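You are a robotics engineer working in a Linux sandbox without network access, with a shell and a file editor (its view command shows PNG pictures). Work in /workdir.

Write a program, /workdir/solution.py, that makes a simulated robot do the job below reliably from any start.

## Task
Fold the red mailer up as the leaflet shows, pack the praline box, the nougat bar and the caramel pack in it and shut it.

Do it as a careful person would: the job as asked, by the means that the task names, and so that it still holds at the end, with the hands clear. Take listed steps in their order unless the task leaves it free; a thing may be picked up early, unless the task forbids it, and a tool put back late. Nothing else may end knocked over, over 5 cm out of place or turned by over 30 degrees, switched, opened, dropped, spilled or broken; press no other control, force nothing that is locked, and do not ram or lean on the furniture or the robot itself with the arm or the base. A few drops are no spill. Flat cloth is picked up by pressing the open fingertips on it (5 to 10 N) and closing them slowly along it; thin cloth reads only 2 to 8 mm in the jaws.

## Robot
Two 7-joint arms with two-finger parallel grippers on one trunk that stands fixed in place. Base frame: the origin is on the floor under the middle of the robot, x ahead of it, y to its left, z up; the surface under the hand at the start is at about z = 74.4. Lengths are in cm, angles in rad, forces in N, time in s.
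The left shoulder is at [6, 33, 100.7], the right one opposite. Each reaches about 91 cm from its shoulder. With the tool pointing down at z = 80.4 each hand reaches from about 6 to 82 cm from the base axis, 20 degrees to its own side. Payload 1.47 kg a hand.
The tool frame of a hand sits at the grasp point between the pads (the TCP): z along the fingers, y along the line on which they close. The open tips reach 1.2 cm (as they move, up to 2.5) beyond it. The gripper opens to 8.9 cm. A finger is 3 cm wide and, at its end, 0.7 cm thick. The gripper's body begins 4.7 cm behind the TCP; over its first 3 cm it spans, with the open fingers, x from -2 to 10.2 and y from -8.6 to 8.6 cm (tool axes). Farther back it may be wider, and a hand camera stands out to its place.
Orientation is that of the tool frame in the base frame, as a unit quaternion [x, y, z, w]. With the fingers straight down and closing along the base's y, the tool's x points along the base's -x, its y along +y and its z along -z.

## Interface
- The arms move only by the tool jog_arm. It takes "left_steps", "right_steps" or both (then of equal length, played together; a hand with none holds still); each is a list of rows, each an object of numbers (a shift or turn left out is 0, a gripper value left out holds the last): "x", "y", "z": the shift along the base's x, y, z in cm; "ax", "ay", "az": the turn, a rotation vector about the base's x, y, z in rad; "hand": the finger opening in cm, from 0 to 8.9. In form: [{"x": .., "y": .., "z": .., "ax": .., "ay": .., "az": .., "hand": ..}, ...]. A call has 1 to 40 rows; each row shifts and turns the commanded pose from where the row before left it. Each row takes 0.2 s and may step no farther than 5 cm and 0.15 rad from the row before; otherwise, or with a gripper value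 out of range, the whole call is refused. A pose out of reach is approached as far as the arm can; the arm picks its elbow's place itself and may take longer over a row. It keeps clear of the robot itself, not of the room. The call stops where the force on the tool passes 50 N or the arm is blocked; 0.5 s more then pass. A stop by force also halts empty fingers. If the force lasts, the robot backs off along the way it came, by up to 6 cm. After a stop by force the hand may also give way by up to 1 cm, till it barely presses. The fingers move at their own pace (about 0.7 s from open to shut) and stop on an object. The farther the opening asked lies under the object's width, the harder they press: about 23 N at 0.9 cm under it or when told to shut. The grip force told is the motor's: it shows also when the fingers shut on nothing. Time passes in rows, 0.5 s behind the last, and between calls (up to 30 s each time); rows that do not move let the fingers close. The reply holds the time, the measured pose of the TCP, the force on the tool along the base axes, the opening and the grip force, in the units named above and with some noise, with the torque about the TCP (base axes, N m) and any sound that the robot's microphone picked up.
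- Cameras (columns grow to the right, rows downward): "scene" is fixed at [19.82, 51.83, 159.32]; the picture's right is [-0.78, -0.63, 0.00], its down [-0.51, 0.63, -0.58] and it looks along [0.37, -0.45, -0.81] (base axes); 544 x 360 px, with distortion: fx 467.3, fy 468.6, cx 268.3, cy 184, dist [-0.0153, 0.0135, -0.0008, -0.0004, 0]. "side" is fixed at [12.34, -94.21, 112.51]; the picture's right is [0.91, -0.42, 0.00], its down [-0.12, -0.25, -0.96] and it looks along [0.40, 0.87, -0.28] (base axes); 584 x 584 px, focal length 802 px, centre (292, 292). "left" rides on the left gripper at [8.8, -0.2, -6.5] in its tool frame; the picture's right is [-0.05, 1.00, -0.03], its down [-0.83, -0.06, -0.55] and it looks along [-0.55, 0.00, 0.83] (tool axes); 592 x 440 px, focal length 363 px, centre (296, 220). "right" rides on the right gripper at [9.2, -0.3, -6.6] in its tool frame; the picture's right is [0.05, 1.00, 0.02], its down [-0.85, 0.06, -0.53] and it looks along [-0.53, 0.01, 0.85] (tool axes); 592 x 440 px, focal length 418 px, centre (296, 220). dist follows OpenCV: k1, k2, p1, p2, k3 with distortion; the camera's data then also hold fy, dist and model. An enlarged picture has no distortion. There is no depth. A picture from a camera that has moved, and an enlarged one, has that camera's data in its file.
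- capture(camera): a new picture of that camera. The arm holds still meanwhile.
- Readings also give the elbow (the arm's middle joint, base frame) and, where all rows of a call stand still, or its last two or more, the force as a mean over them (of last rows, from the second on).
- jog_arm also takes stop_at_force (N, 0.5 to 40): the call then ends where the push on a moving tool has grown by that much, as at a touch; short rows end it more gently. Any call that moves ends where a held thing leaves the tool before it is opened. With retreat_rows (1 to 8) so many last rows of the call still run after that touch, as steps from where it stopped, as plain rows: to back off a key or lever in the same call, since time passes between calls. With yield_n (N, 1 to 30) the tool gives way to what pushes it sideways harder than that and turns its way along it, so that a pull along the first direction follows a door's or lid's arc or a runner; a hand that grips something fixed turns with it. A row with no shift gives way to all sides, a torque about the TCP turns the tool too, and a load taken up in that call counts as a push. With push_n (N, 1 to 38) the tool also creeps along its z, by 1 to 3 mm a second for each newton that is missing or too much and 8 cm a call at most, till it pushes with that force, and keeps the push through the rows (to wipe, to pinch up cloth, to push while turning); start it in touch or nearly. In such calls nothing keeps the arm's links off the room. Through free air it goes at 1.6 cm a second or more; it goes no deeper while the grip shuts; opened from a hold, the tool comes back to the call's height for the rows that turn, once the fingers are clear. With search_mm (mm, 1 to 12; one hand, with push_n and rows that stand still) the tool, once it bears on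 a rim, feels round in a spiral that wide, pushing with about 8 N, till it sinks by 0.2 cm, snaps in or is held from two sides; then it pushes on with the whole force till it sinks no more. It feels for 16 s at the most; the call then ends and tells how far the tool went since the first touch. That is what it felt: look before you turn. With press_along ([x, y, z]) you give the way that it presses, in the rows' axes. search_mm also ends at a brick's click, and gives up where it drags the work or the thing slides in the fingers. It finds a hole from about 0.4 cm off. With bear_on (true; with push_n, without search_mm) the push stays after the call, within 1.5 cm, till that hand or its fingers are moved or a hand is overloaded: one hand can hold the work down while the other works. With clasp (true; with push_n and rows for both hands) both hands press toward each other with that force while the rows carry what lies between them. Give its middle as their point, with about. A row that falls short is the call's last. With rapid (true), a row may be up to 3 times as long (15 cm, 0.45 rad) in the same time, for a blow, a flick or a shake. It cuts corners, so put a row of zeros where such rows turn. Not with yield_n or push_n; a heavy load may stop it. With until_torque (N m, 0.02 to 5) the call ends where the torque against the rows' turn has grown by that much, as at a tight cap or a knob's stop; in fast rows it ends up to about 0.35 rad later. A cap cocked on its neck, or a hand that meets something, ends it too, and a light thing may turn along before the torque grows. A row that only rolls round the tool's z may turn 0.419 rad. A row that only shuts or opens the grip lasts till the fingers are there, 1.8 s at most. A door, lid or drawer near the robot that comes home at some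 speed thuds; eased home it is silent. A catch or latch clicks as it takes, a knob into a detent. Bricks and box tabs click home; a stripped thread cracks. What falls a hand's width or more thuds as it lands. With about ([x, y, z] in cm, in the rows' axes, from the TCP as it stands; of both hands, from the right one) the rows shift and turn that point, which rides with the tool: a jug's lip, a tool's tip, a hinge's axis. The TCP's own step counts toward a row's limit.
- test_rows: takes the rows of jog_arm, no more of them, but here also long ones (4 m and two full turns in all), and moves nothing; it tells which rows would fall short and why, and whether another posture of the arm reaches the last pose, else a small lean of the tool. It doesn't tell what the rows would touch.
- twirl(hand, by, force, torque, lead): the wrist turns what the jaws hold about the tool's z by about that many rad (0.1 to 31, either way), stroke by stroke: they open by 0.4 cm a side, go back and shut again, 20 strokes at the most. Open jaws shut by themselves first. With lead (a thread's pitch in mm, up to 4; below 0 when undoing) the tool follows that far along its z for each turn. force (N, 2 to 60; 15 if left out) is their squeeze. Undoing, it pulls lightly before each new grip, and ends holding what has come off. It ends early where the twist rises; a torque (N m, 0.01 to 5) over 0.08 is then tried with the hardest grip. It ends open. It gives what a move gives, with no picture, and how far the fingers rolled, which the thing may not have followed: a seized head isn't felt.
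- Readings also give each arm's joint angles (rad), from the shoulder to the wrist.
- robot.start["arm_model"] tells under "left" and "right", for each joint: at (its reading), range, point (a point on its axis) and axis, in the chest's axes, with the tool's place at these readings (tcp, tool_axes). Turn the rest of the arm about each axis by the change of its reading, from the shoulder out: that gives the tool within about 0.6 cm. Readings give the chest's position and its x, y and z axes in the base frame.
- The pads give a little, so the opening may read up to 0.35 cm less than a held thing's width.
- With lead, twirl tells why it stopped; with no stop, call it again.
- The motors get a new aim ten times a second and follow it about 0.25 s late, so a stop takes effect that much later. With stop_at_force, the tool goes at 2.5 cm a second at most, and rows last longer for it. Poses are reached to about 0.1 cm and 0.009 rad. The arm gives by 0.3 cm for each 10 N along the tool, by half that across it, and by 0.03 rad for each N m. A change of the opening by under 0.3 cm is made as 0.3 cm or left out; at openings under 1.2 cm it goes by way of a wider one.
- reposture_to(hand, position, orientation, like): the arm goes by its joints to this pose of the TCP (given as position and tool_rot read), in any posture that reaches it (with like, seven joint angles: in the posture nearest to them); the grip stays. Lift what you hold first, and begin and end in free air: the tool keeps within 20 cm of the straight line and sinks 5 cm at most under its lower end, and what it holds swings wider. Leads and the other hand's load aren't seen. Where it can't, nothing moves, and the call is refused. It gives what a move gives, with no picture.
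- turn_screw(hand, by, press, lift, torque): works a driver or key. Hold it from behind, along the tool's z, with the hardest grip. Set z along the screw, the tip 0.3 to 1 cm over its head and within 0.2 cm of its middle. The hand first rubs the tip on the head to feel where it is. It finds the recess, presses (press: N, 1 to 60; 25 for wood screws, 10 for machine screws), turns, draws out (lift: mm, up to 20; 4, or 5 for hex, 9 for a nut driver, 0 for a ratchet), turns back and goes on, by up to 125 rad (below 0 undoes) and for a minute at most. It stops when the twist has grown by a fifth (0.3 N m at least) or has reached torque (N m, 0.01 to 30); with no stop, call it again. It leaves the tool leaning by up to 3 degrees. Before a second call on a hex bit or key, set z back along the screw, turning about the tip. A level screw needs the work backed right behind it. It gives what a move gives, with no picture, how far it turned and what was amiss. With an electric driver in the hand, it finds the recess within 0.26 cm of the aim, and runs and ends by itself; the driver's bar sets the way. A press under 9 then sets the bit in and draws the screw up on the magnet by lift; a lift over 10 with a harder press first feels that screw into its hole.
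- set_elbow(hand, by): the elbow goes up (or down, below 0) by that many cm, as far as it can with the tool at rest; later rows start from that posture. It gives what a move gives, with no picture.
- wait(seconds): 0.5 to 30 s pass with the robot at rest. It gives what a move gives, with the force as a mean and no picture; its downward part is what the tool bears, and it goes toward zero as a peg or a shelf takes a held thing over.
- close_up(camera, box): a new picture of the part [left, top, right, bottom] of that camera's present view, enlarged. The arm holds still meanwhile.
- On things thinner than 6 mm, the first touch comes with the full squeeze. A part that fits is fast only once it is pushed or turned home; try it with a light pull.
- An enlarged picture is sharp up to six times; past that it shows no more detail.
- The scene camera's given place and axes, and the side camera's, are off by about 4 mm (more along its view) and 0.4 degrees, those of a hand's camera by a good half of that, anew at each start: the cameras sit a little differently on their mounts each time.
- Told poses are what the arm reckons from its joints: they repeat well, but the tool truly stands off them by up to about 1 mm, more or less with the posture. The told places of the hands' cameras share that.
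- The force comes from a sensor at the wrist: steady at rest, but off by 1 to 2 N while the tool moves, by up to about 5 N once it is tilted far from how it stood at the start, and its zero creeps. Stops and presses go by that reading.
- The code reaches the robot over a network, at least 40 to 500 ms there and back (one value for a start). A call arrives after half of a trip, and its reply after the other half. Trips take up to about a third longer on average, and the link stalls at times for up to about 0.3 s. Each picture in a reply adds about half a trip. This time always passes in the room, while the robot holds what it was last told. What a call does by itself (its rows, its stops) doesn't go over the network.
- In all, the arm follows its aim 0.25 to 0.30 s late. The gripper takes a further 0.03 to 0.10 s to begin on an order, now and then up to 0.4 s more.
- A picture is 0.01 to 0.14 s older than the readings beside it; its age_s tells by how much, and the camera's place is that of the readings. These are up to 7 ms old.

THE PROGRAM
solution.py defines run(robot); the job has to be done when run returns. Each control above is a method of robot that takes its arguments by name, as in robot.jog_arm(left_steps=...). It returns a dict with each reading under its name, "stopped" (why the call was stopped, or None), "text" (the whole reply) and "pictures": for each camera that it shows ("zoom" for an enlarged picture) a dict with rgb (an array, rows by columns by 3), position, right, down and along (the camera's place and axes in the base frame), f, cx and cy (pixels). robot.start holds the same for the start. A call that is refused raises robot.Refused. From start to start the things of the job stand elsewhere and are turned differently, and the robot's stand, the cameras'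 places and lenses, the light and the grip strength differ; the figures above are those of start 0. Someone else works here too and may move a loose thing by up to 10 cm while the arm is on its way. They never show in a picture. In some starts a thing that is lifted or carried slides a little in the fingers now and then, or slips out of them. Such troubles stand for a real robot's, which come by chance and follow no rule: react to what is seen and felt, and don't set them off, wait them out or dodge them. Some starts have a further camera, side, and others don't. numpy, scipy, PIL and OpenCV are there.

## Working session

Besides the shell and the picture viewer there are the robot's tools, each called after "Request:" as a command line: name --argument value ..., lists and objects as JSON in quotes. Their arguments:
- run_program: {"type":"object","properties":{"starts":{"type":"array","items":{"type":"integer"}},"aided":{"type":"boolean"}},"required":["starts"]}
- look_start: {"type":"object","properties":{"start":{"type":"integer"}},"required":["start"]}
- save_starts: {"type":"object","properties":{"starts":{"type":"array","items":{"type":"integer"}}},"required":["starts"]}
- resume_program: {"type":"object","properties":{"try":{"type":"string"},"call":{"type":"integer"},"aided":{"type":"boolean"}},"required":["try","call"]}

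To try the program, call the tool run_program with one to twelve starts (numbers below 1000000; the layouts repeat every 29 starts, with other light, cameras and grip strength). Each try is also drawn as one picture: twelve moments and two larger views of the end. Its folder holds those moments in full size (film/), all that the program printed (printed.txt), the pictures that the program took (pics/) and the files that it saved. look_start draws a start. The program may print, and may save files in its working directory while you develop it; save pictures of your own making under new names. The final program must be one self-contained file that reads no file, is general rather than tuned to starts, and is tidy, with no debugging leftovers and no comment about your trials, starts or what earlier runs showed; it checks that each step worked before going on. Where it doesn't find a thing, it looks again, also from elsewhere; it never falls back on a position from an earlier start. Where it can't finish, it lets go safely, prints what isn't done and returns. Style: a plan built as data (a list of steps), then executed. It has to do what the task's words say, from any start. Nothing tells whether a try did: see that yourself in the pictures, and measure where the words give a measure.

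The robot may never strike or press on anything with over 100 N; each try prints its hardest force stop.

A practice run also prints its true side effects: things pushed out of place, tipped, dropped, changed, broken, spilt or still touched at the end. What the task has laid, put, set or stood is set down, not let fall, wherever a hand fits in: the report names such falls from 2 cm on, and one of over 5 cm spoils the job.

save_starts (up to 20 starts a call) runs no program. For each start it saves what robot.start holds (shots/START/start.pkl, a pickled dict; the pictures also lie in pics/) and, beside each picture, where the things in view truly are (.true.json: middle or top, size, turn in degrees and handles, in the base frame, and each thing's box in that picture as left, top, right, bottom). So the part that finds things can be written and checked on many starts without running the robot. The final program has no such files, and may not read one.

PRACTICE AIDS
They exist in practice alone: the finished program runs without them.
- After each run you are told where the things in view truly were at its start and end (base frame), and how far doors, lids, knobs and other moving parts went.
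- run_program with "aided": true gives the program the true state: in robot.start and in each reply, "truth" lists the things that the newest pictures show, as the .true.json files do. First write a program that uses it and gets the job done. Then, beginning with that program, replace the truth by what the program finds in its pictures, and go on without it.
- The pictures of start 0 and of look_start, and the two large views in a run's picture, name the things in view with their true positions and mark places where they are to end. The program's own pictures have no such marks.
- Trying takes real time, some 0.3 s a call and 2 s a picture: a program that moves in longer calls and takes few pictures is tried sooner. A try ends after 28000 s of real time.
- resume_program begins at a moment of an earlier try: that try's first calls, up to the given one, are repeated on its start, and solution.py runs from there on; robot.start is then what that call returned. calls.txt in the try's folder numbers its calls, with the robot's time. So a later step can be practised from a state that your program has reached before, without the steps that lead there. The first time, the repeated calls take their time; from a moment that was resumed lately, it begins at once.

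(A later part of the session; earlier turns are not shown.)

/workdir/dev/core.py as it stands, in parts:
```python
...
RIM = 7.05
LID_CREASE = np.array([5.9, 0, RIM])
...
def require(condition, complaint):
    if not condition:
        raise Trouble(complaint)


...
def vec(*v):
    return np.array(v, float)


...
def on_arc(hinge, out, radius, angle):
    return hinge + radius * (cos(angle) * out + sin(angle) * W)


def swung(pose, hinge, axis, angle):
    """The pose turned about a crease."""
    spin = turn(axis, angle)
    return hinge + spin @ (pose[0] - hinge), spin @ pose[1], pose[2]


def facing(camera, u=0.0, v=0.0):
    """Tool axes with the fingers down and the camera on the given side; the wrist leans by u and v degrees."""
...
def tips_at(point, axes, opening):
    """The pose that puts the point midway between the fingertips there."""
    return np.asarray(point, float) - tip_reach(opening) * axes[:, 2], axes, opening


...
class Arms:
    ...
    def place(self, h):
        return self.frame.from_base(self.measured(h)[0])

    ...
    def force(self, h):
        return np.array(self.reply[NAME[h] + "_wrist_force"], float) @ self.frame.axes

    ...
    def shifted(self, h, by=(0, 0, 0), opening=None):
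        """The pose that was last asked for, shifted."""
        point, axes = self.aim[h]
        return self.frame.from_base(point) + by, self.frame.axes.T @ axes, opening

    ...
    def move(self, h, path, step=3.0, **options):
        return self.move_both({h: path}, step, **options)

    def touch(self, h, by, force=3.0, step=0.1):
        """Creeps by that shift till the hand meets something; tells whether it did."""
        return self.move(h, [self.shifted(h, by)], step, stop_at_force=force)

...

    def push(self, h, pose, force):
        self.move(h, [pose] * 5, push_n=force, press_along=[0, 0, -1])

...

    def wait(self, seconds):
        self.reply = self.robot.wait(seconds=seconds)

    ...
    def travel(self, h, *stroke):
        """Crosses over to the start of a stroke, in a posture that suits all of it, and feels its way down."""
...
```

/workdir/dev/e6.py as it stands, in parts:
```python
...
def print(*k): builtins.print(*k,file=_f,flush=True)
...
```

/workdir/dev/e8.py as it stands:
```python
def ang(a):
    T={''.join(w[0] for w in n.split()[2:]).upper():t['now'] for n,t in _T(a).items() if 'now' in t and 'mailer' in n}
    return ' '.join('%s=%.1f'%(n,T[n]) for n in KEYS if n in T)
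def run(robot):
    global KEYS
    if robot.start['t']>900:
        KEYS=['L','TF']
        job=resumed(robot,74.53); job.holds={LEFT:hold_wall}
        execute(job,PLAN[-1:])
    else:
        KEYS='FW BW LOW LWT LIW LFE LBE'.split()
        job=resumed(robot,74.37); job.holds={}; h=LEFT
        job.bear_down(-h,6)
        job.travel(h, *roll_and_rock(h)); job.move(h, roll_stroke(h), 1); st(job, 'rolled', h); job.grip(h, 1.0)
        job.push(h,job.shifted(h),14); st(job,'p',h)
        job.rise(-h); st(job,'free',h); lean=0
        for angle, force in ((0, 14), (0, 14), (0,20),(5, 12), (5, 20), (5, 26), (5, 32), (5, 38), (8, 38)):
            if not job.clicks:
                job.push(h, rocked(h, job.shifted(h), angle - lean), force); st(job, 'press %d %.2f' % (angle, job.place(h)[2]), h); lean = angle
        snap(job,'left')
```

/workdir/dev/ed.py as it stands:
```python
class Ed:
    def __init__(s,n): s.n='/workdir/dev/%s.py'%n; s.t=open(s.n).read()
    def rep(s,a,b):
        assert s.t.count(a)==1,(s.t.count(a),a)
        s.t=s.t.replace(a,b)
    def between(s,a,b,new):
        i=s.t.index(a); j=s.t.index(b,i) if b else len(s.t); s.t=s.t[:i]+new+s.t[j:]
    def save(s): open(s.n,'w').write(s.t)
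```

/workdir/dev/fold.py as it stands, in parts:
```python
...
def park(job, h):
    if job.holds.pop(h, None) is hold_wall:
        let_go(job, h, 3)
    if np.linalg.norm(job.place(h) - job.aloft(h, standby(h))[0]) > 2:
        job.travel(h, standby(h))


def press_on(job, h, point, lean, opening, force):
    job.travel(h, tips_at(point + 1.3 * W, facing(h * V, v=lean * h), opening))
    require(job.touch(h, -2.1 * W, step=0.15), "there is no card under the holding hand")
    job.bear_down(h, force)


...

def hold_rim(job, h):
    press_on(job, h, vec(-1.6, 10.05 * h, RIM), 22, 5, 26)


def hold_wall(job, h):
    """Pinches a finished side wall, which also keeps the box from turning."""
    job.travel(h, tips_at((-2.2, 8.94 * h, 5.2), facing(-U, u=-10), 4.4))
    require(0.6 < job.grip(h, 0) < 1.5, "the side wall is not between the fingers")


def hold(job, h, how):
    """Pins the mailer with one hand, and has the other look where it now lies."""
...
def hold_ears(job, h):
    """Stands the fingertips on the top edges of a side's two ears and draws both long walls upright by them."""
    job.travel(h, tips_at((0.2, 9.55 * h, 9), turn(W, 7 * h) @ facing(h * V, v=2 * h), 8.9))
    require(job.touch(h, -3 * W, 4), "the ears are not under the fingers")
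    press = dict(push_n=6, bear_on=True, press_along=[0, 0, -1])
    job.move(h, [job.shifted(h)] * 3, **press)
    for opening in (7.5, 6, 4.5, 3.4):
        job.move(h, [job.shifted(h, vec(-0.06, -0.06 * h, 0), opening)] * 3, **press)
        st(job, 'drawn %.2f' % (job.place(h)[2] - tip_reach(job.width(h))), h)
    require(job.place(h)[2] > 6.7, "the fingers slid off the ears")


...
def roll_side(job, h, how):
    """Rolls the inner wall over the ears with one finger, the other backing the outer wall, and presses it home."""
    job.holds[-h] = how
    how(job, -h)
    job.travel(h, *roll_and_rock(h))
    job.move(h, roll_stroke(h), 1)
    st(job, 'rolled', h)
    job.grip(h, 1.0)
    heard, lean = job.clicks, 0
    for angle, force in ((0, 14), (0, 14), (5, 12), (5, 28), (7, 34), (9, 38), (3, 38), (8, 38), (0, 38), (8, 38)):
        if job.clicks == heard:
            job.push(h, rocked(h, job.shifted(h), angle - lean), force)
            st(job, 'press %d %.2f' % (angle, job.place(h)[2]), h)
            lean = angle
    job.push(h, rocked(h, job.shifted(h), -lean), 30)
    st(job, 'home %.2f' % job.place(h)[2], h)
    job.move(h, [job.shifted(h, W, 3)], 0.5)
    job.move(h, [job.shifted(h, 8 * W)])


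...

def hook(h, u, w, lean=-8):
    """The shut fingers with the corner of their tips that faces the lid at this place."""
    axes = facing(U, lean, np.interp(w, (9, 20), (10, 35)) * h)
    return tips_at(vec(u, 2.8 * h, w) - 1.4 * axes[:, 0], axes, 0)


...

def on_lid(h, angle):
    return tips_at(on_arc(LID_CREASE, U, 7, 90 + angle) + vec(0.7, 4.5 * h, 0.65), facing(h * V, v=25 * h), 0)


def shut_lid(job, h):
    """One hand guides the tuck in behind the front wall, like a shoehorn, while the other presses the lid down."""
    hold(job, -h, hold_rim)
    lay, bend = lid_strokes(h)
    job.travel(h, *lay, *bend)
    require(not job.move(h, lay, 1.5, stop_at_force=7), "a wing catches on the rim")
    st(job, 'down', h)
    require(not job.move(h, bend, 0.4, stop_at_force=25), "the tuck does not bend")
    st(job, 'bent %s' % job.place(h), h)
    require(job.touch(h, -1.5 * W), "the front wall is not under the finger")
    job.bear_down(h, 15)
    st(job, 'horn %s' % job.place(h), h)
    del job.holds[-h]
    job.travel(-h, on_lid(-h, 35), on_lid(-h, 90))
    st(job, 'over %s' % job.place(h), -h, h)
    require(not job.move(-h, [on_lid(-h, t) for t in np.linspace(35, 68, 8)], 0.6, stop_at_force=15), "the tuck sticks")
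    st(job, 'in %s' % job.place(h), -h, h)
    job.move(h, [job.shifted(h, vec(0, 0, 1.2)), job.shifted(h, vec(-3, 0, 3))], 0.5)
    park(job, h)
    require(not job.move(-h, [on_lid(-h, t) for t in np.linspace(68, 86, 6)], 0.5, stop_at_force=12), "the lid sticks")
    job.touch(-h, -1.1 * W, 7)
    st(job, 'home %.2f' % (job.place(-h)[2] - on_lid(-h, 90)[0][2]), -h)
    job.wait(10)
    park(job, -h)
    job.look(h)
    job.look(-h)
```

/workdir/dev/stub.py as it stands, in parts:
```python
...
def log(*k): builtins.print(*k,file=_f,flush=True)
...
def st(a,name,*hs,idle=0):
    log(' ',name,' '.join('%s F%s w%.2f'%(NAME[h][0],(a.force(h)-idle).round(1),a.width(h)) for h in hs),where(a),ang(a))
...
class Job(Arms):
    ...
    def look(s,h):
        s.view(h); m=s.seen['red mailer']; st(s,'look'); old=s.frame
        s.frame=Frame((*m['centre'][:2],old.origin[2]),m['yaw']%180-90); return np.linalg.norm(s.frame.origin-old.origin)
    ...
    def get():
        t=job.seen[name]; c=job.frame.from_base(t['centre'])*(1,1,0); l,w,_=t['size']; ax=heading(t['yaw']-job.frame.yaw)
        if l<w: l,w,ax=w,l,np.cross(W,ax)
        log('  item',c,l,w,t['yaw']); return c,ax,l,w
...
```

```bash
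cd /workdir && cat > /tmp/p.py <<'EOF'
import sys; sys.path.insert(0,'/workdir/dev')
from ed import Ed
e=Ed('stub')
e.rep("""log('   !',s.n,k,extra)""","""log('   !',s.n,k,[x.replace('; the commanded pose is now the measured one','').replace('the held thing left the tool','LEFT').replace('stopped in ','') for x in extra],[n[0] for n in w if 'steps' in n],rep.get('left_wrist_force'),rep.get('right_wrist_force'),[(t['centre'][:2],t['yaw']) for t in rep.get('truth',[]) if t['name']=='red mailer'])""")
e.save()
EOF
python3 /tmp/p.py && sed -i 's/row \[23\] \.\*left the tool;/row [23] .left hand.: LEFT.. ..l..|row [23] .right hand.: LEFT.. ..r../' dev/l && dev/mk e8.py; grep -h "left the tool" runs/05[46]*/log.txt | grep -v "row [23] " | cut -c1-100 | head -30
```

```text
   ! 211 jog_arm ['stopped in row 8 (left hand): the held thing left the tool; the commanded pose is
   ! 247 jog_arm ['heard: click, click', 'stopped in row 4 (right hand): the held thing left the too
   ! 249 jog_arm ['stopped in row 1 (right hand): the held thing left the tool; the commanded pose i
   ! 272 jog_arm ['stopped in row 7 (left hand): the held thing left the tool; the commanded pose is
   ! 201 jog_arm ['stopped in row 6 (left hand): the held thing left the tool; the commanded pose is
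   ! 258 jog_arm ['stopped in row 1 (right hand): the held thing left the tool; the commanded pose i
```

Request:
resume_program --try "056_start1" --call 450 --aided true

```text
start 1: the program ran to its end; ended at 1067 s after 33 calls; force stops 0; side effects: sweets box front is still touched; sweets box flap is still touched; picture: runs/066_start1/film.png
truly, at the start (base frame, cm): red mailer middle [34.1, 10.9, 74.7], turned -120.0 degrees; praline box middle [35.2, -31.4, 75.3], turned 97.0 degrees; red mailer inside top [34.4, 10.7, 74.8], turned -120.0 degrees; nougat bar middle [24.6, -20.0, 75.4], turned 69.0 degrees; caramel pack middle [48.3, -24.3, 75.3], turned 127.0 degrees; red mailer back wall middle [42.2, 6.2, 74.7], turned to -0.0 degrees (shut 90.0, open 0.0); red mailer left back ear middle [47.9, 16.3, 74.7], turned to 0.0 degrees (shut 90.0, open 0.0); red mailer lid middle [50.1, 1.5, 74.7], turned to -0.0 degrees (shut 90.0, open 0.0); red mailer left lid wing middle [55.5, 10.8, 74.7], turned to 0.0 degrees (shut 90.0, open 0.0); red mailer left outer wall middle [40.6, 21.9, 74.7], turned to -0.0 degrees (shut 90.0, open 0.0); red mailer right lid wing middle [44.6, -7.8, 74.7], turned to 0.0 degrees (shut 90.0, open 0.0); red mailer left wall top middle [42.5, 25.2, 74.7], turned to 0.0 degrees (shut 90.0, open 0.0); red mailer right back ear middle [36.1, -3.8, 74.7], turned to 0.0 degrees (shut 90.0, open 0.0); red mailer left inner wall middle [44.4, 28.4, 74.7], turned to 0.0 degrees (shut 90.0, open 0.0); red mailer tuck flap middle [57.7, -3.0, 74.7], turned to -0.0 degrees (shut 90.0, open 0.0); red mailer front wall middle [26.1, 15.6, 74.7], turned to 0.0 degrees (shut 90.0, open 0.0)
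truly, at the end (base frame, cm): red mailer middle [35.3, 10.0, 74.7], turned -110.0 degrees; praline box middle [35.3, 9.9, 75.6], turned 160.0 degrees; nougat bar middle [34.1, 10.4, 77.3], turned 70.0 degrees; caramel pack middle [33.9, 10.3, 79.0], turned 70.0 degrees; red mailer tuck flap middle [31.5, 11.3, 85.4], turned to 106.3 degrees (shut 90.0, open 0.0); red mailer left lid wing middle [38.1, 17.2, 82.9], turned to 100.6 degrees (shut 90.0, open 0.0); red mailer front wall middle [29.7, 12.0, 78.1], turned to 89.4 degrees (shut 90.0, open 0.0); red mailer lid middle [36.8, 9.4, 85.0], turned to 57.4 degrees (shut 90.0, open 0.0); red mailer left wall top middle [38.4, 18.4, 81.6], turned to 85.6 degrees (shut 90.0, open 0.0); red mailer right outer wall middle [32.0, 1.2, 78.2], turned to 89.6 degrees (shut 90.0, open 0.0); red mailer left inner wall middle [38.2, 18.1, 78.2], turned to 93.8 degrees (shut 90.0, open 0.0); red mailer left outer wall middle [38.5, 18.7, 78.2], turned to 89.6 degrees (shut 90.0, open 0.0); red mailer left front ear middle [35.3, 19.6, 78.0], turned to 89.5 degrees (shut 90.0, open 0.0); red mailer back wall middle [41.0, 7.9, 78.2], turned to 86.5 degrees (shut 90.0, open 0.0); gingerbread roof plank middle [38.0, 46.0, 74.9], turned 1.0 degrees; gingerbread roof plank middle [31.8, 46.1, 74.9], turned -3.0 degrees
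truly, parts that move: red mailer back wall turns from 90 (shut) to 0 (open) degrees: -0 at the start, -0 to 89.3 on the way, 86.5 at the end; red mailer left back ear turns from 90 (shut) to 0 (open) degrees: 0 at the start, 0 to 90.3 on the way, 89.5 at the end; red mailer lid turns from 90 (shut) to 0 (open) degrees: -0 at the start, -1.4 to 82.5 on the way, 57.4 at the end; red mailer left lid wing turns from 90 (shut) to 0 (open) degrees: 0 at the start, 0 to 100.7 on the way, 100.6 at the end; red mailer left outer wall turns from 90 (shut) to 0 (open) degrees: -0 at the start, -0 to 90.2 on the way, 89.6 at the end; red mailer right lid wing turns from 90 (shut) to 0 (open) degrees: 0 at the start, 0 to 100.9 on the way, 100.7 at the end; red mailer left wall top turns from 90 (shut) to 0 (open) degrees: 0 at the start, 0 to 86.8 on the way, 85.6 at the end; red mailer right back ear turns from 90 (shut) to 0 (open) degrees: 0 at the start, 0 to 0 on the way, 0 at the end
shut the lid the tuck sticks
STOP shut the lid Trouble('the tuck sticks')
```

```bash
cd /workdir && dev/l
```

```text
#### runs/066_start1
== shut the lid 0 997
  down r F[-0.4 -0.1  1.7] w0.00  L=82.5 TF=3.2
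  bent [-5.52 -3.21 10.62] r F[-4.  -0.   2.7] w0.00  L=46.8 TF=112.1
  horn [-5.61 -3.3   9.52] r F[-4.4 -2.6 14.3] w0.00 [0.5 0.  0.2] 3/0 L=54.8 TF=107.9
  over [-5.6  -3.29  9.51] l F[-0.3  0.2  1. ] w0.00 r F[-4.5 -3.7 15. ] w0.00 [0.5 0.  0.2] 3/0 L=54.9 TF=107.8
  TROUBLE the tuck sticks l F[-0.2  0.1  0.5] w0.00 r F[-4.1 -3.1 14.9] w0.00 [0.8 0.2 0.2] 4/0 L=57.4 TF=106.3
 [0.314, -0.195, -0.014, 2.515, 0.543, 0.948, 1.101] [0.178, 0.197, 0.866, 2.346, 0.037, 0.503, 1.396]
```

```bash
cd /workdir && cat > /tmp/p.py <<'EOF'
import sys; sys.path.insert(0,'/workdir/dev')
from ed import Ed
e=Ed('core')
e.between("    def push(self","    def wait(",'''    def push(self, h, pose, force, rows=5, stay=False):
        self.move(h, [pose] * rows, push_n=force, press_along=[0, 0, -1], bear_on=stay)

    def bear_down(self, h, force):
        """Keeps pressing straight down, with the sideways strain taken out."""
        idle = self.force(h)
        self.push(h, self.shifted(h), force, 3, stay=True)
        strain = (self.force(h) - idle) * (1, 1, 0)
        self.push(h, self.shifted(h, strain / 15), force, 3, stay=True)

''')
e.save()
e=Ed('fold')
e.rep('''def hold_wall(job, h):''','''def hold_whole_rim(job, h):
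    press_on(job, h, vec(0, 10.05 * h, RIM), 22, 8, 32)


def hold_wall(job, h):''')
e.between('def hook(','def on_lid','''def hook(h, u, w, lean=-8, v=2.8):
    """The shut fingers with the corner of their tips that faces the lid at this place."""
    axes = facing(U, lean, np.interp(w, (9, 20), (10, 35)) * h)
    return tips_at(vec(u, v * h, w) - 1.4 * axes[:, 0], axes, 0)


def lid_strokes(h):
    """Laying the lid down; then bending the tuck over the front wall and lifting it over the rim."""
    arc = [on_arc(LID_CREASE + vec(2.8, 0, 0.6), U, *at)[::2] for at in np.linspace((15.5, 85), (16.3, 140), 7)]
    lay = (11, 26), (11, 22.7), *arc, (-6.5, 15.7), (-8.2, 9.3, -8, 0)
    bend = ((-9.5, 5.6, -8, 0), (-9.5, 1.3, -4, 0), (-8, 1.4, 0, 0), (-6.9, 2.4, 0, 0), (-6.8, 5, 5, 1.4),
            (-6.6, 8, 9), (-4.7, 8, 9))
    return [hook(h, *at) for at in lay], [hook(h, *at) for at in bend]


''')
e.between("def shut_lid",None,'''def shut_lid(job, h):
    """One hand guides the tuck in behind the front wall, like a shoehorn, while the other presses the lid down."""
    def press(first, last):
        arc = [on_lid(-h, t) for t in np.linspace(first, last, 6)]
        require(not job.move(-h, arc, 0.5, stop_at_force=15), "the lid sticks")
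        st(job, 'pressed to %d' % last, -h, h)

    hold(job, -h, hold_whole_rim)
    lay, bend = lid_strokes(h)
    job.travel(h, *lay, *bend)
    require(not job.move(h, lay, 1.5, stop_at_force=7), "a wing catches on the rim")
    st(job, 'down', h, -h)
    require(not job.move(h, bend, 0.3, stop_at_force=25), "the tuck does not bend")
    st(job, 'bent %s' % job.place(h), h, -h)
    require(job.touch(h, -1.5 * W), "the front wall is not under the finger")
    job.bear_down(h, 15)
    st(job, 'horn %s' % job.place(h), h)
    del job.holds[-h]
    job.travel(-h, on_lid(-h, 35), on_lid(-h, 90))
    press(35, 54)
    job.push(h, swung(job.shifted(h), vec(-5.9, 0, RIM), V, -13), 15, stay=True)
    st(job, 'tilted', h, -h)
    press(54, 69)
    job.move(h, [job.shifted(h, vec(0, 0, 1.2)), job.shifted(h, vec(-3, 0, 3))], 0.5)
    park(job, h)
    press(69, 86)
    job.touch(-h, -1.3 * W, 7)
    st(job, 'home %.2f' % (job.place(-h)[2] - on_lid(-h, 90)[0][2]), -h)
    job.wait(10)
    park(job, -h)
    job.look(h)
    job.look(-h)
''')
e.rep('''    press = dict(push_n=6, bear_on=True, press_along=[0, 0, -1])
    job.move(h, [job.shifted(h)] * 3, **press)
''','''    job.push(h, job.shifted(h), 6, 3, stay=True)
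''')
e.rep("job.move(h, [job.shifted(h, vec(-0.06, -0.06 * h, 0), opening)] * 3, **press)","job.push(h, job.shifted(h, vec(-0.06, -0.06 * h, 0), opening), 6, 3, stay=True)")
e.save()
EOF
python3 /tmp/p.py && dev/mk e8.py
```

```text
(no output)
```

Request:
resume_program --try "056_start1" --call 450 --aided true

```text
start 1: the program ran to its end; ended at 1025 s after 19 calls; force stops 0; side effects: none; picture: runs/067_start1/film.png
truly, at the start (base frame, cm): red mailer middle [34.1, 10.9, 74.7], turned -120.0 degrees; praline box middle [35.2, -31.4, 75.3], turned 97.0 degrees; red mailer inside top [34.4, 10.7, 74.8], turned -120.0 degrees; nougat bar middle [24.6, -20.0, 75.4], turned 69.0 degrees; caramel pack middle [48.3, -24.3, 75.3], turned 127.0 degrees; red mailer back wall middle [42.2, 6.2, 74.7], turned to -0.0 degrees (shut 90.0, open 0.0); red mailer left back ear middle [47.9, 16.3, 74.7], turned to 0.0 degrees (shut 90.0, open 0.0); red mailer lid middle [50.1, 1.5, 74.7], turned to -0.0 degrees (shut 90.0, open 0.0); red mailer left lid wing middle [55.5, 10.8, 74.7], turned to 0.0 degrees (shut 90.0, open 0.0); red mailer left outer wall middle [40.6, 21.9, 74.7], turned to -0.0 degrees (shut 90.0, open 0.0); red mailer right lid wing middle [44.6, -7.8, 74.7], turned to 0.0 degrees (shut 90.0, open 0.0); red mailer left wall top middle [42.5, 25.2, 74.7], turned to 0.0 degrees (shut 90.0, open 0.0); red mailer right back ear middle [36.1, -3.8, 74.7], turned to 0.0 degrees (shut 90.0, open 0.0); red mailer left inner wall middle [44.4, 28.4, 74.7], turned to 0.0 degrees (shut 90.0, open 0.0); red mailer tuck flap middle [57.7, -3.0, 74.7], turned to -0.0 degrees (shut 90.0, open 0.0); red mailer front wall middle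 [26.1, 15.6, 74.7], turned to 0.0 degrees (shut 90.0, open 0.0)
truly, at the end (base frame, cm): red mailer middle [34.0, 9.3, 74.7], turned -114.0 degrees; praline box middle [34.2, 9.4, 75.6], turned 156.0 degrees; nougat bar middle [33.1, 10.0, 77.3], turned 66.0 degrees; caramel pack middle [32.9, 9.8, 79.0], turned 67.0 degrees; red mailer left wall top middle [37.6, 17.5, 81.6], turned to 85.4 degrees (shut 90.0, open 0.0); red mailer left outer wall middle [37.8, 17.9, 78.2], turned to 89.6 degrees (shut 90.0, open 0.0); red mailer left inner wall middle [37.5, 17.2, 78.2], turned to 93.9 degrees (shut 90.0, open 0.0); red mailer left front ear middle [34.6, 18.8, 78.0], turned to 89.7 degrees (shut 90.0, open 0.0); red mailer left lid wing middle [40.4, 14.9, 87.4], turned to 100.6 degrees (shut 90.0, open 0.0); red mailer tuck flap middle [39.8, 6.7, 96.2], turned to -0.0 degrees (shut 90.0, open 0.0); red mailer front wall middle [28.6, 11.7, 78.1], turned to 89.6 degrees (shut 90.0, open 0.0); red mailer back wall middle [39.4, 6.9, 78.2], turned to 89.5 degrees (shut 90.0, open 0.0); red mailer lid middle [39.6, 6.8, 87.3], turned to -0.9 degrees (shut 90.0, open 0.0); red mailer right lid wing middle [34.2, 0.8, 87.4], turned to 100.6 degrees (shut 90.0, open 0.0); red mailer right inner wall middle [30.5, 1.4, 78.3], turned to 95.1 degrees (shut 90.0, open 0.0); red mailer right wall top middle [30.4, 1.0, 81.6], turned to 84.3 degrees (shut 90.0, open 0.0)
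truly, parts that move: red mailer back wall turns from 90 (shut) to 0 (open) degrees: -0 at the start, -0 to 89.5 on the way, 89.5 at the end; red mailer left back ear turns from 90 (shut) to 0 (open) degrees: 0 at the start, 0 to 90 on the way, 89.5 at the end; red mailer lid turns from 90 (shut) to 0 (open) degrees: -0 at the start, -1.4 to -0 on the way, -0.9 at the end; red mailer left lid wing turns from 90 (shut) to 0 (open) degrees: 0 at the start, 0 to 100.7 on the way, 100.6 at the end; red mailer left outer wall turns from 90 (shut) to 0 (open) degrees: -0 at the start, -0 to 90.3 on the way, 89.6 at the end; red mailer right lid wing turns from 90 (shut) to 0 (open) degrees: 0 at the start, 0 to 100.9 on the way, 100.6 at the end; red mailer left wall top turns from 90 (shut) to 0 (open) degrees: 0 at the start, 0 to 86.8 on the way, 85.4 at the end; red mailer right back ear turns from 90 (shut) to 0 (open) degrees: 0 at the start, 0 to 0 on the way, 0 at the end
shut the lid stopped (left hand): the held thing left the tool; the commanded pose 
STOP shut the lid Trouble('stopped (left hand): the held thing left the tool; the commanded pose is now the measured one')
```

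```bash
cd /workdir && dev/l
```

```text
#### runs/067_start1
== shut the lid 0 997
   ! 16 reposture_to ['stopped (left hand): LEFT'] [] [0.3, 0.7, -0.1] [-0.3, -0.1, -0.1] [([34.0, 9.3], -114.0)]
  TROUBLE stopped (left hand): the held thing left the tool; 
 [0.155, -0.003, 0.058, 2.594, 0.59, 0.721, 0.888] [0.686, -0.445, 0.099, 2.351, 0.169, 0.86, 1.73]
```

```bash
cd /workdir && cat > /tmp/p.py <<'EOF'
import sys; sys.path.insert(0,'/workdir/dev')
from ed import Ed
e=Ed('fold')
e.between('def hold_rim','def hold_wall','''def hold_rim(job, h):
    press_on(job, h, vec(-1.6, 9.5 * h, RIM), 9, 5, 26)


def hold_beside_lid(job, h):
    """Leans well out of the lid's way; so slanted, a harder press would squeeze the box out from under the fingers."""
    press_on(job, h, vec(0, 10.05 * h, RIM), 22, 8, 9)


''')
e.rep("hold(job, -h, hold_whole_rim)","hold(job, -h, hold_beside_lid)")
e.rep("""    st(job, 'down', h, -h)
""","""    st(job, 'down', h, -h)
    job.push(-h, swung(job.shifted(-h), vec(0, -9.45 * h, RIM), -h * U, 14), 9, stay=True)
    job.bear_down(-h, 30)
    st(job, 'firm', h, -h)
""")
e.save()
EOF
python3 /tmp/p.py && dev/mk e8.py; sed -i 's/; s\/the commanded.\*\/\///' dev/l; cat dev/l
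```

```text
#!/bin/bash
cd /workdir; n=${1:-$(ls runs | tail -1 | cut -c1-3)}; for d in runs/${n}*; do echo "#### $d"; grep -v -E "row [23] .left hand.: LEFT.. ..l..|row [23] .right hand.: LEFT.. ..r..|way 0.30 |  (bite|level|top|taken|drawn|look|item) " $d/log.txt | sed -E 's/\[ ?-?0\.[0-2]? +-?0\.[0-2]? +0\.[12]\] -?[01]\/0//' | cut -c1-150; done
```

Request:
resume_program --try "056_start1" --call 450 --aided true

```text
start 1: the program ran to its end; ended at 1106 s after 48 calls; force stops 0; side effects: none; picture: runs/068_start1/film.png
truly, at the start (base frame, cm): red mailer middle [34.1, 10.9, 74.7], turned -120.0 degrees; praline box middle [35.2, -31.4, 75.3], turned 97.0 degrees; red mailer inside top [34.4, 10.7, 74.8], turned -120.0 degrees; nougat bar middle [24.6, -20.0, 75.4], turned 69.0 degrees; caramel pack middle [48.3, -24.3, 75.3], turned 127.0 degrees; red mailer back wall middle [42.2, 6.2, 74.7], turned to -0.0 degrees (shut 90.0, open 0.0); red mailer left back ear middle [47.9, 16.3, 74.7], turned to 0.0 degrees (shut 90.0, open 0.0); red mailer lid middle [50.1, 1.5, 74.7], turned to -0.0 degrees (shut 90.0, open 0.0); red mailer left lid wing middle [55.5, 10.8, 74.7], turned to 0.0 degrees (shut 90.0, open 0.0); red mailer left outer wall middle [40.6, 21.9, 74.7], turned to -0.0 degrees (shut 90.0, open 0.0); red mailer right lid wing middle [44.6, -7.8, 74.7], turned to 0.0 degrees (shut 90.0, open 0.0); red mailer left wall top middle [42.5, 25.2, 74.7], turned to 0.0 degrees (shut 90.0, open 0.0); red mailer right back ear middle [36.1, -3.8, 74.7], turned to 0.0 degrees (shut 90.0, open 0.0); red mailer left inner wall middle [44.4, 28.4, 74.7], turned to 0.0 degrees (shut 90.0, open 0.0); red mailer tuck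 flap middle [57.7, -3.0, 74.7], turned to -0.0 degrees (shut 90.0, open 0.0); red mailer front wall middle [26.1, 15.6, 74.7], turned to 0.0 degrees (shut 90.0, open 0.0)
truly, at the end (base frame, cm): caramel pack middle [33.8, 10.3, 79.0], turned 68.0 degrees; red mailer left wall top middle [38.5, 18.3, 81.6], turned to 85.5 degrees (shut 90.0, open 0.0); red mailer right wall top middle [31.7, 1.6, 81.6], turned to 84.0 degrees (shut 90.0, open 0.0); red mailer left outer wall middle [38.6, 18.6, 78.2], turned to 89.6 degrees (shut 90.0, open 0.0); red mailer right outer wall middle [31.6, 1.3, 78.2], turned to 89.6 degrees (shut 90.0, open 0.0); red mailer left lid wing middle [38.2, 17.0, 78.8], turned to 100.6 degrees (shut 90.0, open 0.0); red mailer left inner wall middle [38.4, 17.9, 78.2], turned to 93.9 degrees (shut 90.0, open 0.0); red mailer right lid wing middle [32.3, 2.7, 78.8], turned to 100.7 degrees (shut 90.0, open 0.0); red mailer right inner wall middle [31.9, 1.9, 78.3], turned to 95.3 degrees (shut 90.0, open 0.0); red mailer lid middle [35.2, 9.9, 81.4], turned to 91.5 degrees (shut 90.0, open 0.0); gingerbread roof plank middle [38.0, 46.0, 74.9], turned 1.0 degrees; sugar ridge beam middle [53.6, 43.6, 75.2], turned -3.0 degrees; red mailer front wall middle [29.6, 12.1, 78.1], turned to 89.8 degrees (shut 90.0, open 0.0); red mailer tuck flap middle [29.9, 12.0, 78.1], turned to 88.1 degrees (shut 90.0, open 0.0); gingerbread roof plank middle [44.7, 48.6, 74.9], turned -6.0 degrees; gingerbread roof plank middle [31.8, 46.1, 74.9], turned -3.0 degrees
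truly, parts that move: red mailer back wall turns from 90 (shut) to 0 (open) degrees: -0 at the start, -0 to 91.1 on the way, 90.6 at the end; red mailer left back ear turns from 90 (shut) to 0 (open) degrees: 0 at the start, 0 to 90.3 on the way, 89.5 at the end; red mailer lid turns from 90 (shut) to 0 (open) degrees: -0 at the start, -1.4 to 91.5 on the way, 91.5 at the end; red mailer left lid wing turns from 90 (shut) to 0 (open) degrees: 0 at the start, 0 to 100.7 on the way, 100.6 at the end; red mailer left outer wall turns from 90 (shut) to 0 (open) degrees: -0 at the start, -0 to 90.4 on the way, 89.6 at the end; red mailer right lid wing turns from 90 (shut) to 0 (open) degrees: 0 at the start, 0 to 100.9 on the way, 100.7 at the end; red mailer left wall top turns from 90 (shut) to 0 (open) degrees: 0 at the start, 0 to 86.8 on the way, 85.5 at the end; red mailer right back ear turns from 90 (shut) to 0 (open) degrees: 0 at the start, 0 to 0 on the way, 0 at the end
done [0.  0.  0.2] 0/0 L=91.5
```

```bash
cd /workdir && dev/l
```

```text
#### runs/068_start1
== shut the lid 0 997
  down r F[ 0.5 -0.6  1.6] w0.00 l F[-2.   1.   9.4] w8.09  L=82.7 TF=3.1
  firm r F[ 0.2 -0.6  1.5] w0.00 l F[-5.1  3.5 28.9] w8.55  L=82.6 TF=3.1
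  bent [-5.85 -3.31 10.74] r F[-3.7 -0.7  2.1] w0.00 l F[-3.9  1.3 28.5] w8.52  L=46.6 TF=111.1
  horn [-6.09 -3.3   9.52] r F[-5.2 -4.2 14.4] w0.00  L=57.5 TF=107.8
  pressed to 54 l F[ 3.6 -1.8 10.1] w0.00 r F[-5.7 -2.5 14.8] w0.00 [0.5 0.1 0.2] 1/0 L=56.5 TF=104.6
  tilted r F[-2.1 -3.1 15. ] w0.00 l F[0.1 1.1 2.6] w0.00 [0.5 0.1 0.2] 1/0 L=58.6 TF=106.8
  pressed to 69 l F[1.  0.4 2.4] w0.00 r F[-2.2 -3.  15.1] w0.00 [0.5 0.1 0.2] 1/0 L=70.6 TF=103.7
  pressed to 86 l F[-1.2  0.5  2.3] w0.00 r F[ 0.1 -0.2  0.2] w8.61 [0.6 0.1 0.2] 2/0 L=86.9 TF=92.6
  home -0.08 l F[-0.6  0.3  2.2] w0.00 [0.6 0.1 0.2] 2/0 L=91.5 TF=88.1
```

```bash
cd /workdir && dev/l 060 | cut -c1-130; dev/l 062| cut -c1-130; grep -h -A9 "== roll" runs/056_start{1,7}/log.txt | grep -E "==|press|click|home" | cut -c1-110
```

```text
#### runs/060_start0
== roll 0 495
  rolled l F[ 0.4 -3.8  2.8] w1.68  LIW=130 LWT=38 RBE=83
  press 0 5.07 l F[-0.2  2.1  7.7] w1.20  LIW=123 LWT=52 RBE=83
  press 0 4.09 l F[1.  2.1 5.4] w1.12  LIW=122 LWT=56 RBE=83
  press 5 3.65 l F[-0.7  3.3 10.3] w1.24  LIW=120 LWT=60 RBE=83
  press 5 3.53 l F[-6.8  6.9 28. ] w1.20  LIW=114 LWT=66 RBE=83
  press 7 3.49 l F[-8.5  9.5 33.2] w1.32  LIW=112 LWT=68 RBE=83
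   ! 13 jog_arm ['heard: click, click']
  press 9 3.20 l F[-9.6 10.4 37. ] w1.48  RBE=83
   ! 14 jog_arm ['stopped in row 4 (left hand): the held thing left the tool; the commanded pose is now the measured one']
   ! 15 jog_arm ['stopped in row 3 (left hand): the held thing left the tool; the commanded pose is now the measured one']
  home 3.26 l F[-3.4  4.8 20.6] w1.24  RBE=85
== raise the right side wall 18 535
  88 r F[-1.7 -5.2  0.1] w0.32  RIW=9
  55 r F[ 2.6  1.6 -2.9] w0.28  RIW=23 ROW=59
== roll the right inner wall in 48 614
  rolled r F[1.9 3.6 4.1] w1.68  RIW=131 RWT=36
  press 0 5.05 r F[ 1.1 -1.6  6.7] w1.20  RIW=124 RWT=52
  press 0 3.83 r F[ 1.5 -1.5  4. ] w1.12  RIW=122 RWT=56
   ! 63 jog_arm ['stopped in row 3 (right hand): the held thing left the tool; the commanded pose is now the measured one']
  press 5 3.57 r F[-3.1 -5.4 13.1] w1.20  RIW=112 RWT=68
   ! 65 jog_arm ['heard: click, click', 'stopped in row 5 (right hand): the held thing left the tool; the commanded pose is now th
  press 5 3.40 r F[-3.7 -3.9 11.5] w1.16  RIW=95 RWT=85
   ! 67 jog_arm ['stopped in row 2 (right hand): the held thing left the tool; the commanded pose is now the measured one']
   ! 68 jog_arm ['stopped in row 2 (right hand): the held thing left the tool; the commanded pose is now the measured one']
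  home 3.35 r F[ -8.6 -11.5  30.4] w1.24  
#### runs/062_start0
  rolled l F[ 0.3 -3.1  3.6] w1.56  BW=87.2 LOW=90.4 LWT=40.8 LIW=128.6 LFE=90.2 LBE=90.1
  p l F[0.2 0.3 6.2] w1.16  BW=87.3 LOW=90.4 LWT=53.7 LIW=122.8 LFE=90.1 LBE=90.0
  free l F[ 0.9 -0.   2.4] w1.08  FW=91.2 BW=87.3 LOW=90.4 LWT=56.5 LIW=121.1 LFE=90.0 LBE=90.0
   ! 10 jog_arm ['stopped in row 5 (left hand): the held thing left the tool; the commanded pose is now the measured one']
  press 0 4.42 l F[ 0.   0.3 -0.2] w1.08 [0.1 0.1 0.9] 0/0 FW=91.2 BW=87.3 LOW=90.4 LWT=57.6 LIW=120.5 LFE=90.0 LBE=90.0
  press 0 3.61 l F[-3.   3.2 14.1] w1.08  FW=90.9 BW=82.1 LOW=90.2 LWT=61.9 LIW=116.2 LFE=89.7 LBE=89.9
  press 0 3.57 l F[-4.5  4.9 19.4] w1.08  FW=82.3 BW=82.2 LOW=90.0 LWT=64.8 LIW=113.4 LFE=89.6 LBE=89.6
   ! 14 jog_arm ['stopped in row 3 (left hand): the held thing left the tool; the commanded pose is now the measured one']
  press 5 3.56 l F[-1.7  3.4 11.9] w1.16  FW=82.4 BW=82.4 LOW=90.4 LWT=65.7 LIW=114.2 LFE=90.0 LBE=90.0
  press 5 3.52 l F[-4.1  5.3 20. ] w1.16  FW=82.5 BW=82.5 LOW=90.4 LWT=67.9 LIW=112.1 LFE=90.0 LBE=90.0
  press 5 3.47 l F[-5.6  7.2 26.2] w1.16  FW=82.7 BW=82.7 LOW=90.4 LWT=70.7 LIW=109.4 LFE=90.0 LBE=90.0
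  press 5 3.40 l F[-6.5  8.5 31.8] w1.16  FW=83.0 BW=83.0 LOW=90.4 LWT=76.8 LIW=103.4 LFE=90.0 LBE=90.0
   ! 19 jog_arm ['heard: click, click', 'stopped in row 4 (left hand): the held thing left the tool; the commanded pose is now the
   ! 20 jog_arm ['stopped in row 2 (left hand): the held thing left the tool; the commanded pose is now the measured one']
  press 5 3.29 l F[-1.6  1.8 13.2] w1.16  FW=87.7 BW=87.6 LOW=90.3 LWT=88.9 LIW=91.5 LFE=90.0 LBE=90.0
== roll the left inner wall in 254 566
  press 4.55 l F[-1.   1.1  1.2] w1.08 [0.1 0.1 0.2] 0/0 LIW=121 LWT=57 RBE=84
  press 4.13 l F[-1.8  1.2  7.4] w1.20 [0.1 0.1 0.2] 0/0 LIW=120 LWT=60 RBE=84
== roll the right inner wall in 321 718
  press 4.48 r F[ 0.  -1.1  6.5] w1.12 [-0.1 -0.1  0.2] 0/0 RIW=122 RWT=56
  press 4.08 r F[ 0.1 -3.8  8.1] w1.20 [-0.1 -0.1  0.2] 0/0 RIW=120 RWT=59
   ! 337 jog_arm ['heard: click, click']
  press 3.40 r F[ -0.5 -11.2  25.2] w1.23 [-0.1 -0.   0.2] 0/0 RIW=100 RWT=80
  home 3.32 r F[-0.  -9.8 32.5] w1.48 [-0.1 -0.   0.2] 0/0 
== pack the praline box 341 759
== roll the left inner wall in 183 429
  press 4.37 l F[ 0.3 -0.8  5.9] w0.92 [0.1 0.1 0.1] 0/0 LIW=121 LWT=58 RBE=84
  press 4.17 l F[-0.4 -1.2  9.2] w1.20 [0.1 0.1 0.1] 0/0 LIW=120 LWT=60 RBE=84
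  press 3.53 l F[-5.6 -2.9 26.7] w1.24 [0.1 0.1 0.1] 0/0 LIW=115 LWT=65 RBE=84
== roll the right inner wall in 239 559
  press 6.43 r F[-3.8  1.1 15.5] w2.24 [-0.  -0.1  0.1] 0/0 LIW=78 LOW=34 LWT=45 RIW=122 RWT=35
  press 6.32 r F[-3.9 -1.1 11.6] w2.08 [-0.  -0.1  0.1] 0/0 LIW=78 LOW=34 LWT=45 RIW=124 RWT=40
  press 6.11 r F[-12.  -10.3  27.7] w1.88 [-0.  -0.1  0.1] 0/0 LIW=78 LOW=34 LWT=46 RIW=123 RWT=44
  press 5.90 r F[-10.  -11.3  26.6] w1.72 [-0.  -0.1  0.1] 1/0 LIW=76 LOW=34 LWT=48 RIW=123 RWT=50
  press 5.60 r F[ -8.6 -12.1  25.5] w1.68 [ 0.1 -0.   0.1] 1/0 LIW=76 LOW=33 LWT=49 RIW=123 RWT=54
  home 3.68 r F[-1.9 -1.4  8.7] w1.36 [ 0.1 -0.1  0.1] 1/0 BW=81 LBE=95 LFE=95 LIW=75 LOW=32 LWT=50 RIW=121 RW
== pack the praline box 262 606
```

```bash
cd /workdir && cat > /tmp/p.py <<'EOF'
import sys; sys.path.insert(0,'/workdir/dev')
from ed import Ed
e=Ed('fold')
e.rep("(-6.8, 5, 5, 1.4),\n            (-6.6, 8, 9), (-4.7, 8, 9))","(-6.8, 5, 4, 1.4),\n            (-6.6, 8, 7), (-4.7, 8, 6))")
e.rep("press(35, 54)","press(35, 50)"); e.rep("press(54, 69)","press(50, 69)"); e.rep("V, -13), 15","V, -10), 15")
e.rep("(5, 28), (7, 34), (9, 38), (3, 38), (8, 38), (0, 38), (8, 38))","(5, 28), (6, 34), (8, 38), (3, 38), (6, 38))")
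e.rep("""            lean = angle
""","""            lean = angle
    if job.clicks == heard:
        job.push(h, job.shifted(h), 4)
        job.touch(h, -2.5 * W, 38, 0.07)
        st(job, 'hardest %.2f' % job.place(h)[2], h)
""")
e.save()
EOF
python3 /tmp/p.py; python3 - <<'EOF'
import pickle,glob
for f in sorted(glob.glob('/workdir/runs/*/pics.pkl')):
    P=pickle.load(open(f,'rb'))
    print(f.split('/')[3],len(P),P[-1]['step'] if P else '')
P=pickle.load(open('/workdir/runs/056_start1/pics.pkl','rb'))
print([(i,p['h'],p['step'][:22]) for i,p in enumerate(P)])
print(P[0]['pic'].keys(),P[5]['truth']['red mailer'])
EOF
cat dev/ortho.py
```

```text
050_start9 6 bring it within reach
051_start9 13 raise the left side wall
052_start9 0 
053_start9 0 
054_start0 13 raise the left side wall
054_start1 7 raise the front wall
054_start10 13 raise the left side wall
054_start12 13 raise the left side wall
054_start2 14 raise the right side wall
054_start3 13 raise the left side wall
054_start4 12 fold the left back ear in
054_start7 14 raise the right side wall
056_start0 29 pack the caramel pack
056_start1 38 shut the lid
056_start10 13 raise the left side wall
056_start12 16 raise the right side wall
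056_start4 17 raise the left side wall
056_start7 29 pack the caramel pack
057_start1 3 shut the lid
058_start0 1 raise the right side wall
059_start1 3 shut the lid
060_start0 1 raise the right side wall
061_start1 3 shut the lid
063_start1 3 shut the lid
064_start1 1 shut the lid
065_start1 1 shut the lid
066_start1 1 shut the lid
067_start1 1 shut the lid
068_start1 3 shut the lid
[(0, 1, 'find the flat mailer'), (1, 1, 'find the flat mailer'), (2, 1, 'find the flat mailer'), (3, -1, 'find the flat mailer'), (4, -1, 'find the flat mailer'), (5, -1, 'bring it within reach'), (6, 1, 'bring it within reach'), (7, -1, 'bring it within reach'), (8, 1, 'bring it within reach'), (9, -1, 'bring it within reach'), (10, 1, 'raise the front wall'), (11, -1, 'raise the back wall'), (12, -1, 'fold the right back ea'), (13, -1, 'fold the right front e'), (14, 1, 'fold the left back ear'), (15, 1, 'fold the left front ea'), (16, 1, 'raise the left side wa'), (17, -1, 'raise the right side w'), (18, -1, 'pack the praline box'), (19, -1, 'pack the praline box'), (20, -1, 'pack the praline box'), (21, -1, 'pack the praline box'), (22, -1, 'pack the praline box'), (23, -1, 'pack the nougat bar'), (24, -1, 'pack the nougat bar'), (25, -1, 'pack the nougat bar'), (26, -1, 'pack the nougat bar'), (27, -1, 'pack the nougat bar'), (28, -1, 'pack the caramel pack'), (29, -1, 'pack the caramel pack'), (30, -1, 'pack the caramel pack'), (31, -1, 'pack the caramel pack'), (32, -1, 'pack the caramel pack'), (33, 1, 'fold the left wing in'), (34, -1, 'fold the right wing in'), (35, -1, 'shut the lid'), (36, -1, 'shut the lid'), (37, 1, 'shut the lid')]
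dict_keys(['position', 'right', 'down', 'along', 'f', 'cx', 'cy', 'age_s', 'rgb']) {'name': 'red mailer', 'centre': [34.1, 10.9, 74.7], 'size': [18.6, 11.8, 0.3], 'yaw': -120.0, 'tilt': 0, 'foot_top_z': [74.5, 74.8]}
import pickle,sys,json,glob,numpy as np,cv2
from PIL import Image
def proj(p,P):
    d=P-p['position']; x=d@p['right'];y=d@p['down'];z=d@p['along']
    x=x/z;y=y/z
    if 'dist' in p:
        k1,k2,p1,p2,k3=p['dist']; r=x*x+y*y; g=1+k1*r+k2*r*r+k3*r**3
        x,y=x*g+2*p1*x*y+p2*(r+2*x*x),y*g+p1*(r+2*y*y)+2*p2*x*y
    return p['cx']+p['f']*x,p['cy']+p.get('fy',p['f'])*y
if __name__=='__main__':
  ims=[]
  for s in range(15):
    d=pickle.load(open(f'shots/{s}/start.pkl','rb'))
    T={}
    for f in glob.glob(f'shots/{s}/pics/*.true.json'):
        for t in json.load(open(f))['things']: T[t['name']]=t
    m=T['red mailer']; c=np.array(m['centre']);a=np.radians(m['yaw']+90)
    U,V=np.meshgrid(np.arange(55,-35,-.25),np.arange(45,-50,-.25),indexing='ij')
    P=c+np.stack([U*np.cos(a)-V*np.sin(a),U*np.sin(a)+V*np.cos(a),0*U],-1)
    p=d['pictures']['scene']
    x,y=proj(p,P)
    ims.append(cv2.remap(p['rgb'],x.astype('f4'),y.astype('f4'),cv2.INTER_LINEAR))
  Image.fromarray(np.vstack([np.hstack(ims[i*5:i*5+5]) for i in range(3)])).save('/tmp/m.png')
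```

```bash
cd /workdir && cat > dev/tile.py <<'EOF'
import numpy as np
from PIL import Image,ImageDraw
def tile(ims,w=320,nc=5,names=None,out='/tmp/m.png',gamma=1):
    ims=[Image.fromarray(np.asarray(i,np.uint8)).convert('RGB') for i in ims]
    ims=[i.resize((w,int(w*i.height/i.width)),Image.BILINEAR) for i in ims]; h=max(i.height for i in ims)
    nc=min(nc,len(ims)); M=Image.new('RGB',(nc*w,(len(ims)+nc-1)//nc*h))
    for k,i in enumerate(ims):
        i=i.point(lambda v:int(255*(v/255)**gamma)); ImageDraw.Draw(i).text((3,3),str(names[k] if names else k),fill='yellow'); M.paste(i,(k%nc*w,k//nc*h))
    M.save(out)
EOF
cd dev; python3 - <<'EOF'
import pickle
from tile import tile
P=pickle.load(open('/workdir/runs/056_start1/pics.pkl','rb')); Q=pickle.load(open('/workdir/runs/068_start1/pics.pkl','rb'))
I=[0,1,2,3,4,10,11,12,14,16,17,18,19,20,21,22,25,26,31,32,33,34,35]
tile([P[i]['pic']['rgb'] for i in I]+[q['pic']['rgb'] for q in Q[1:]],names=I+['shut R','shut L'])
EOF
```

```text
(no output)
```

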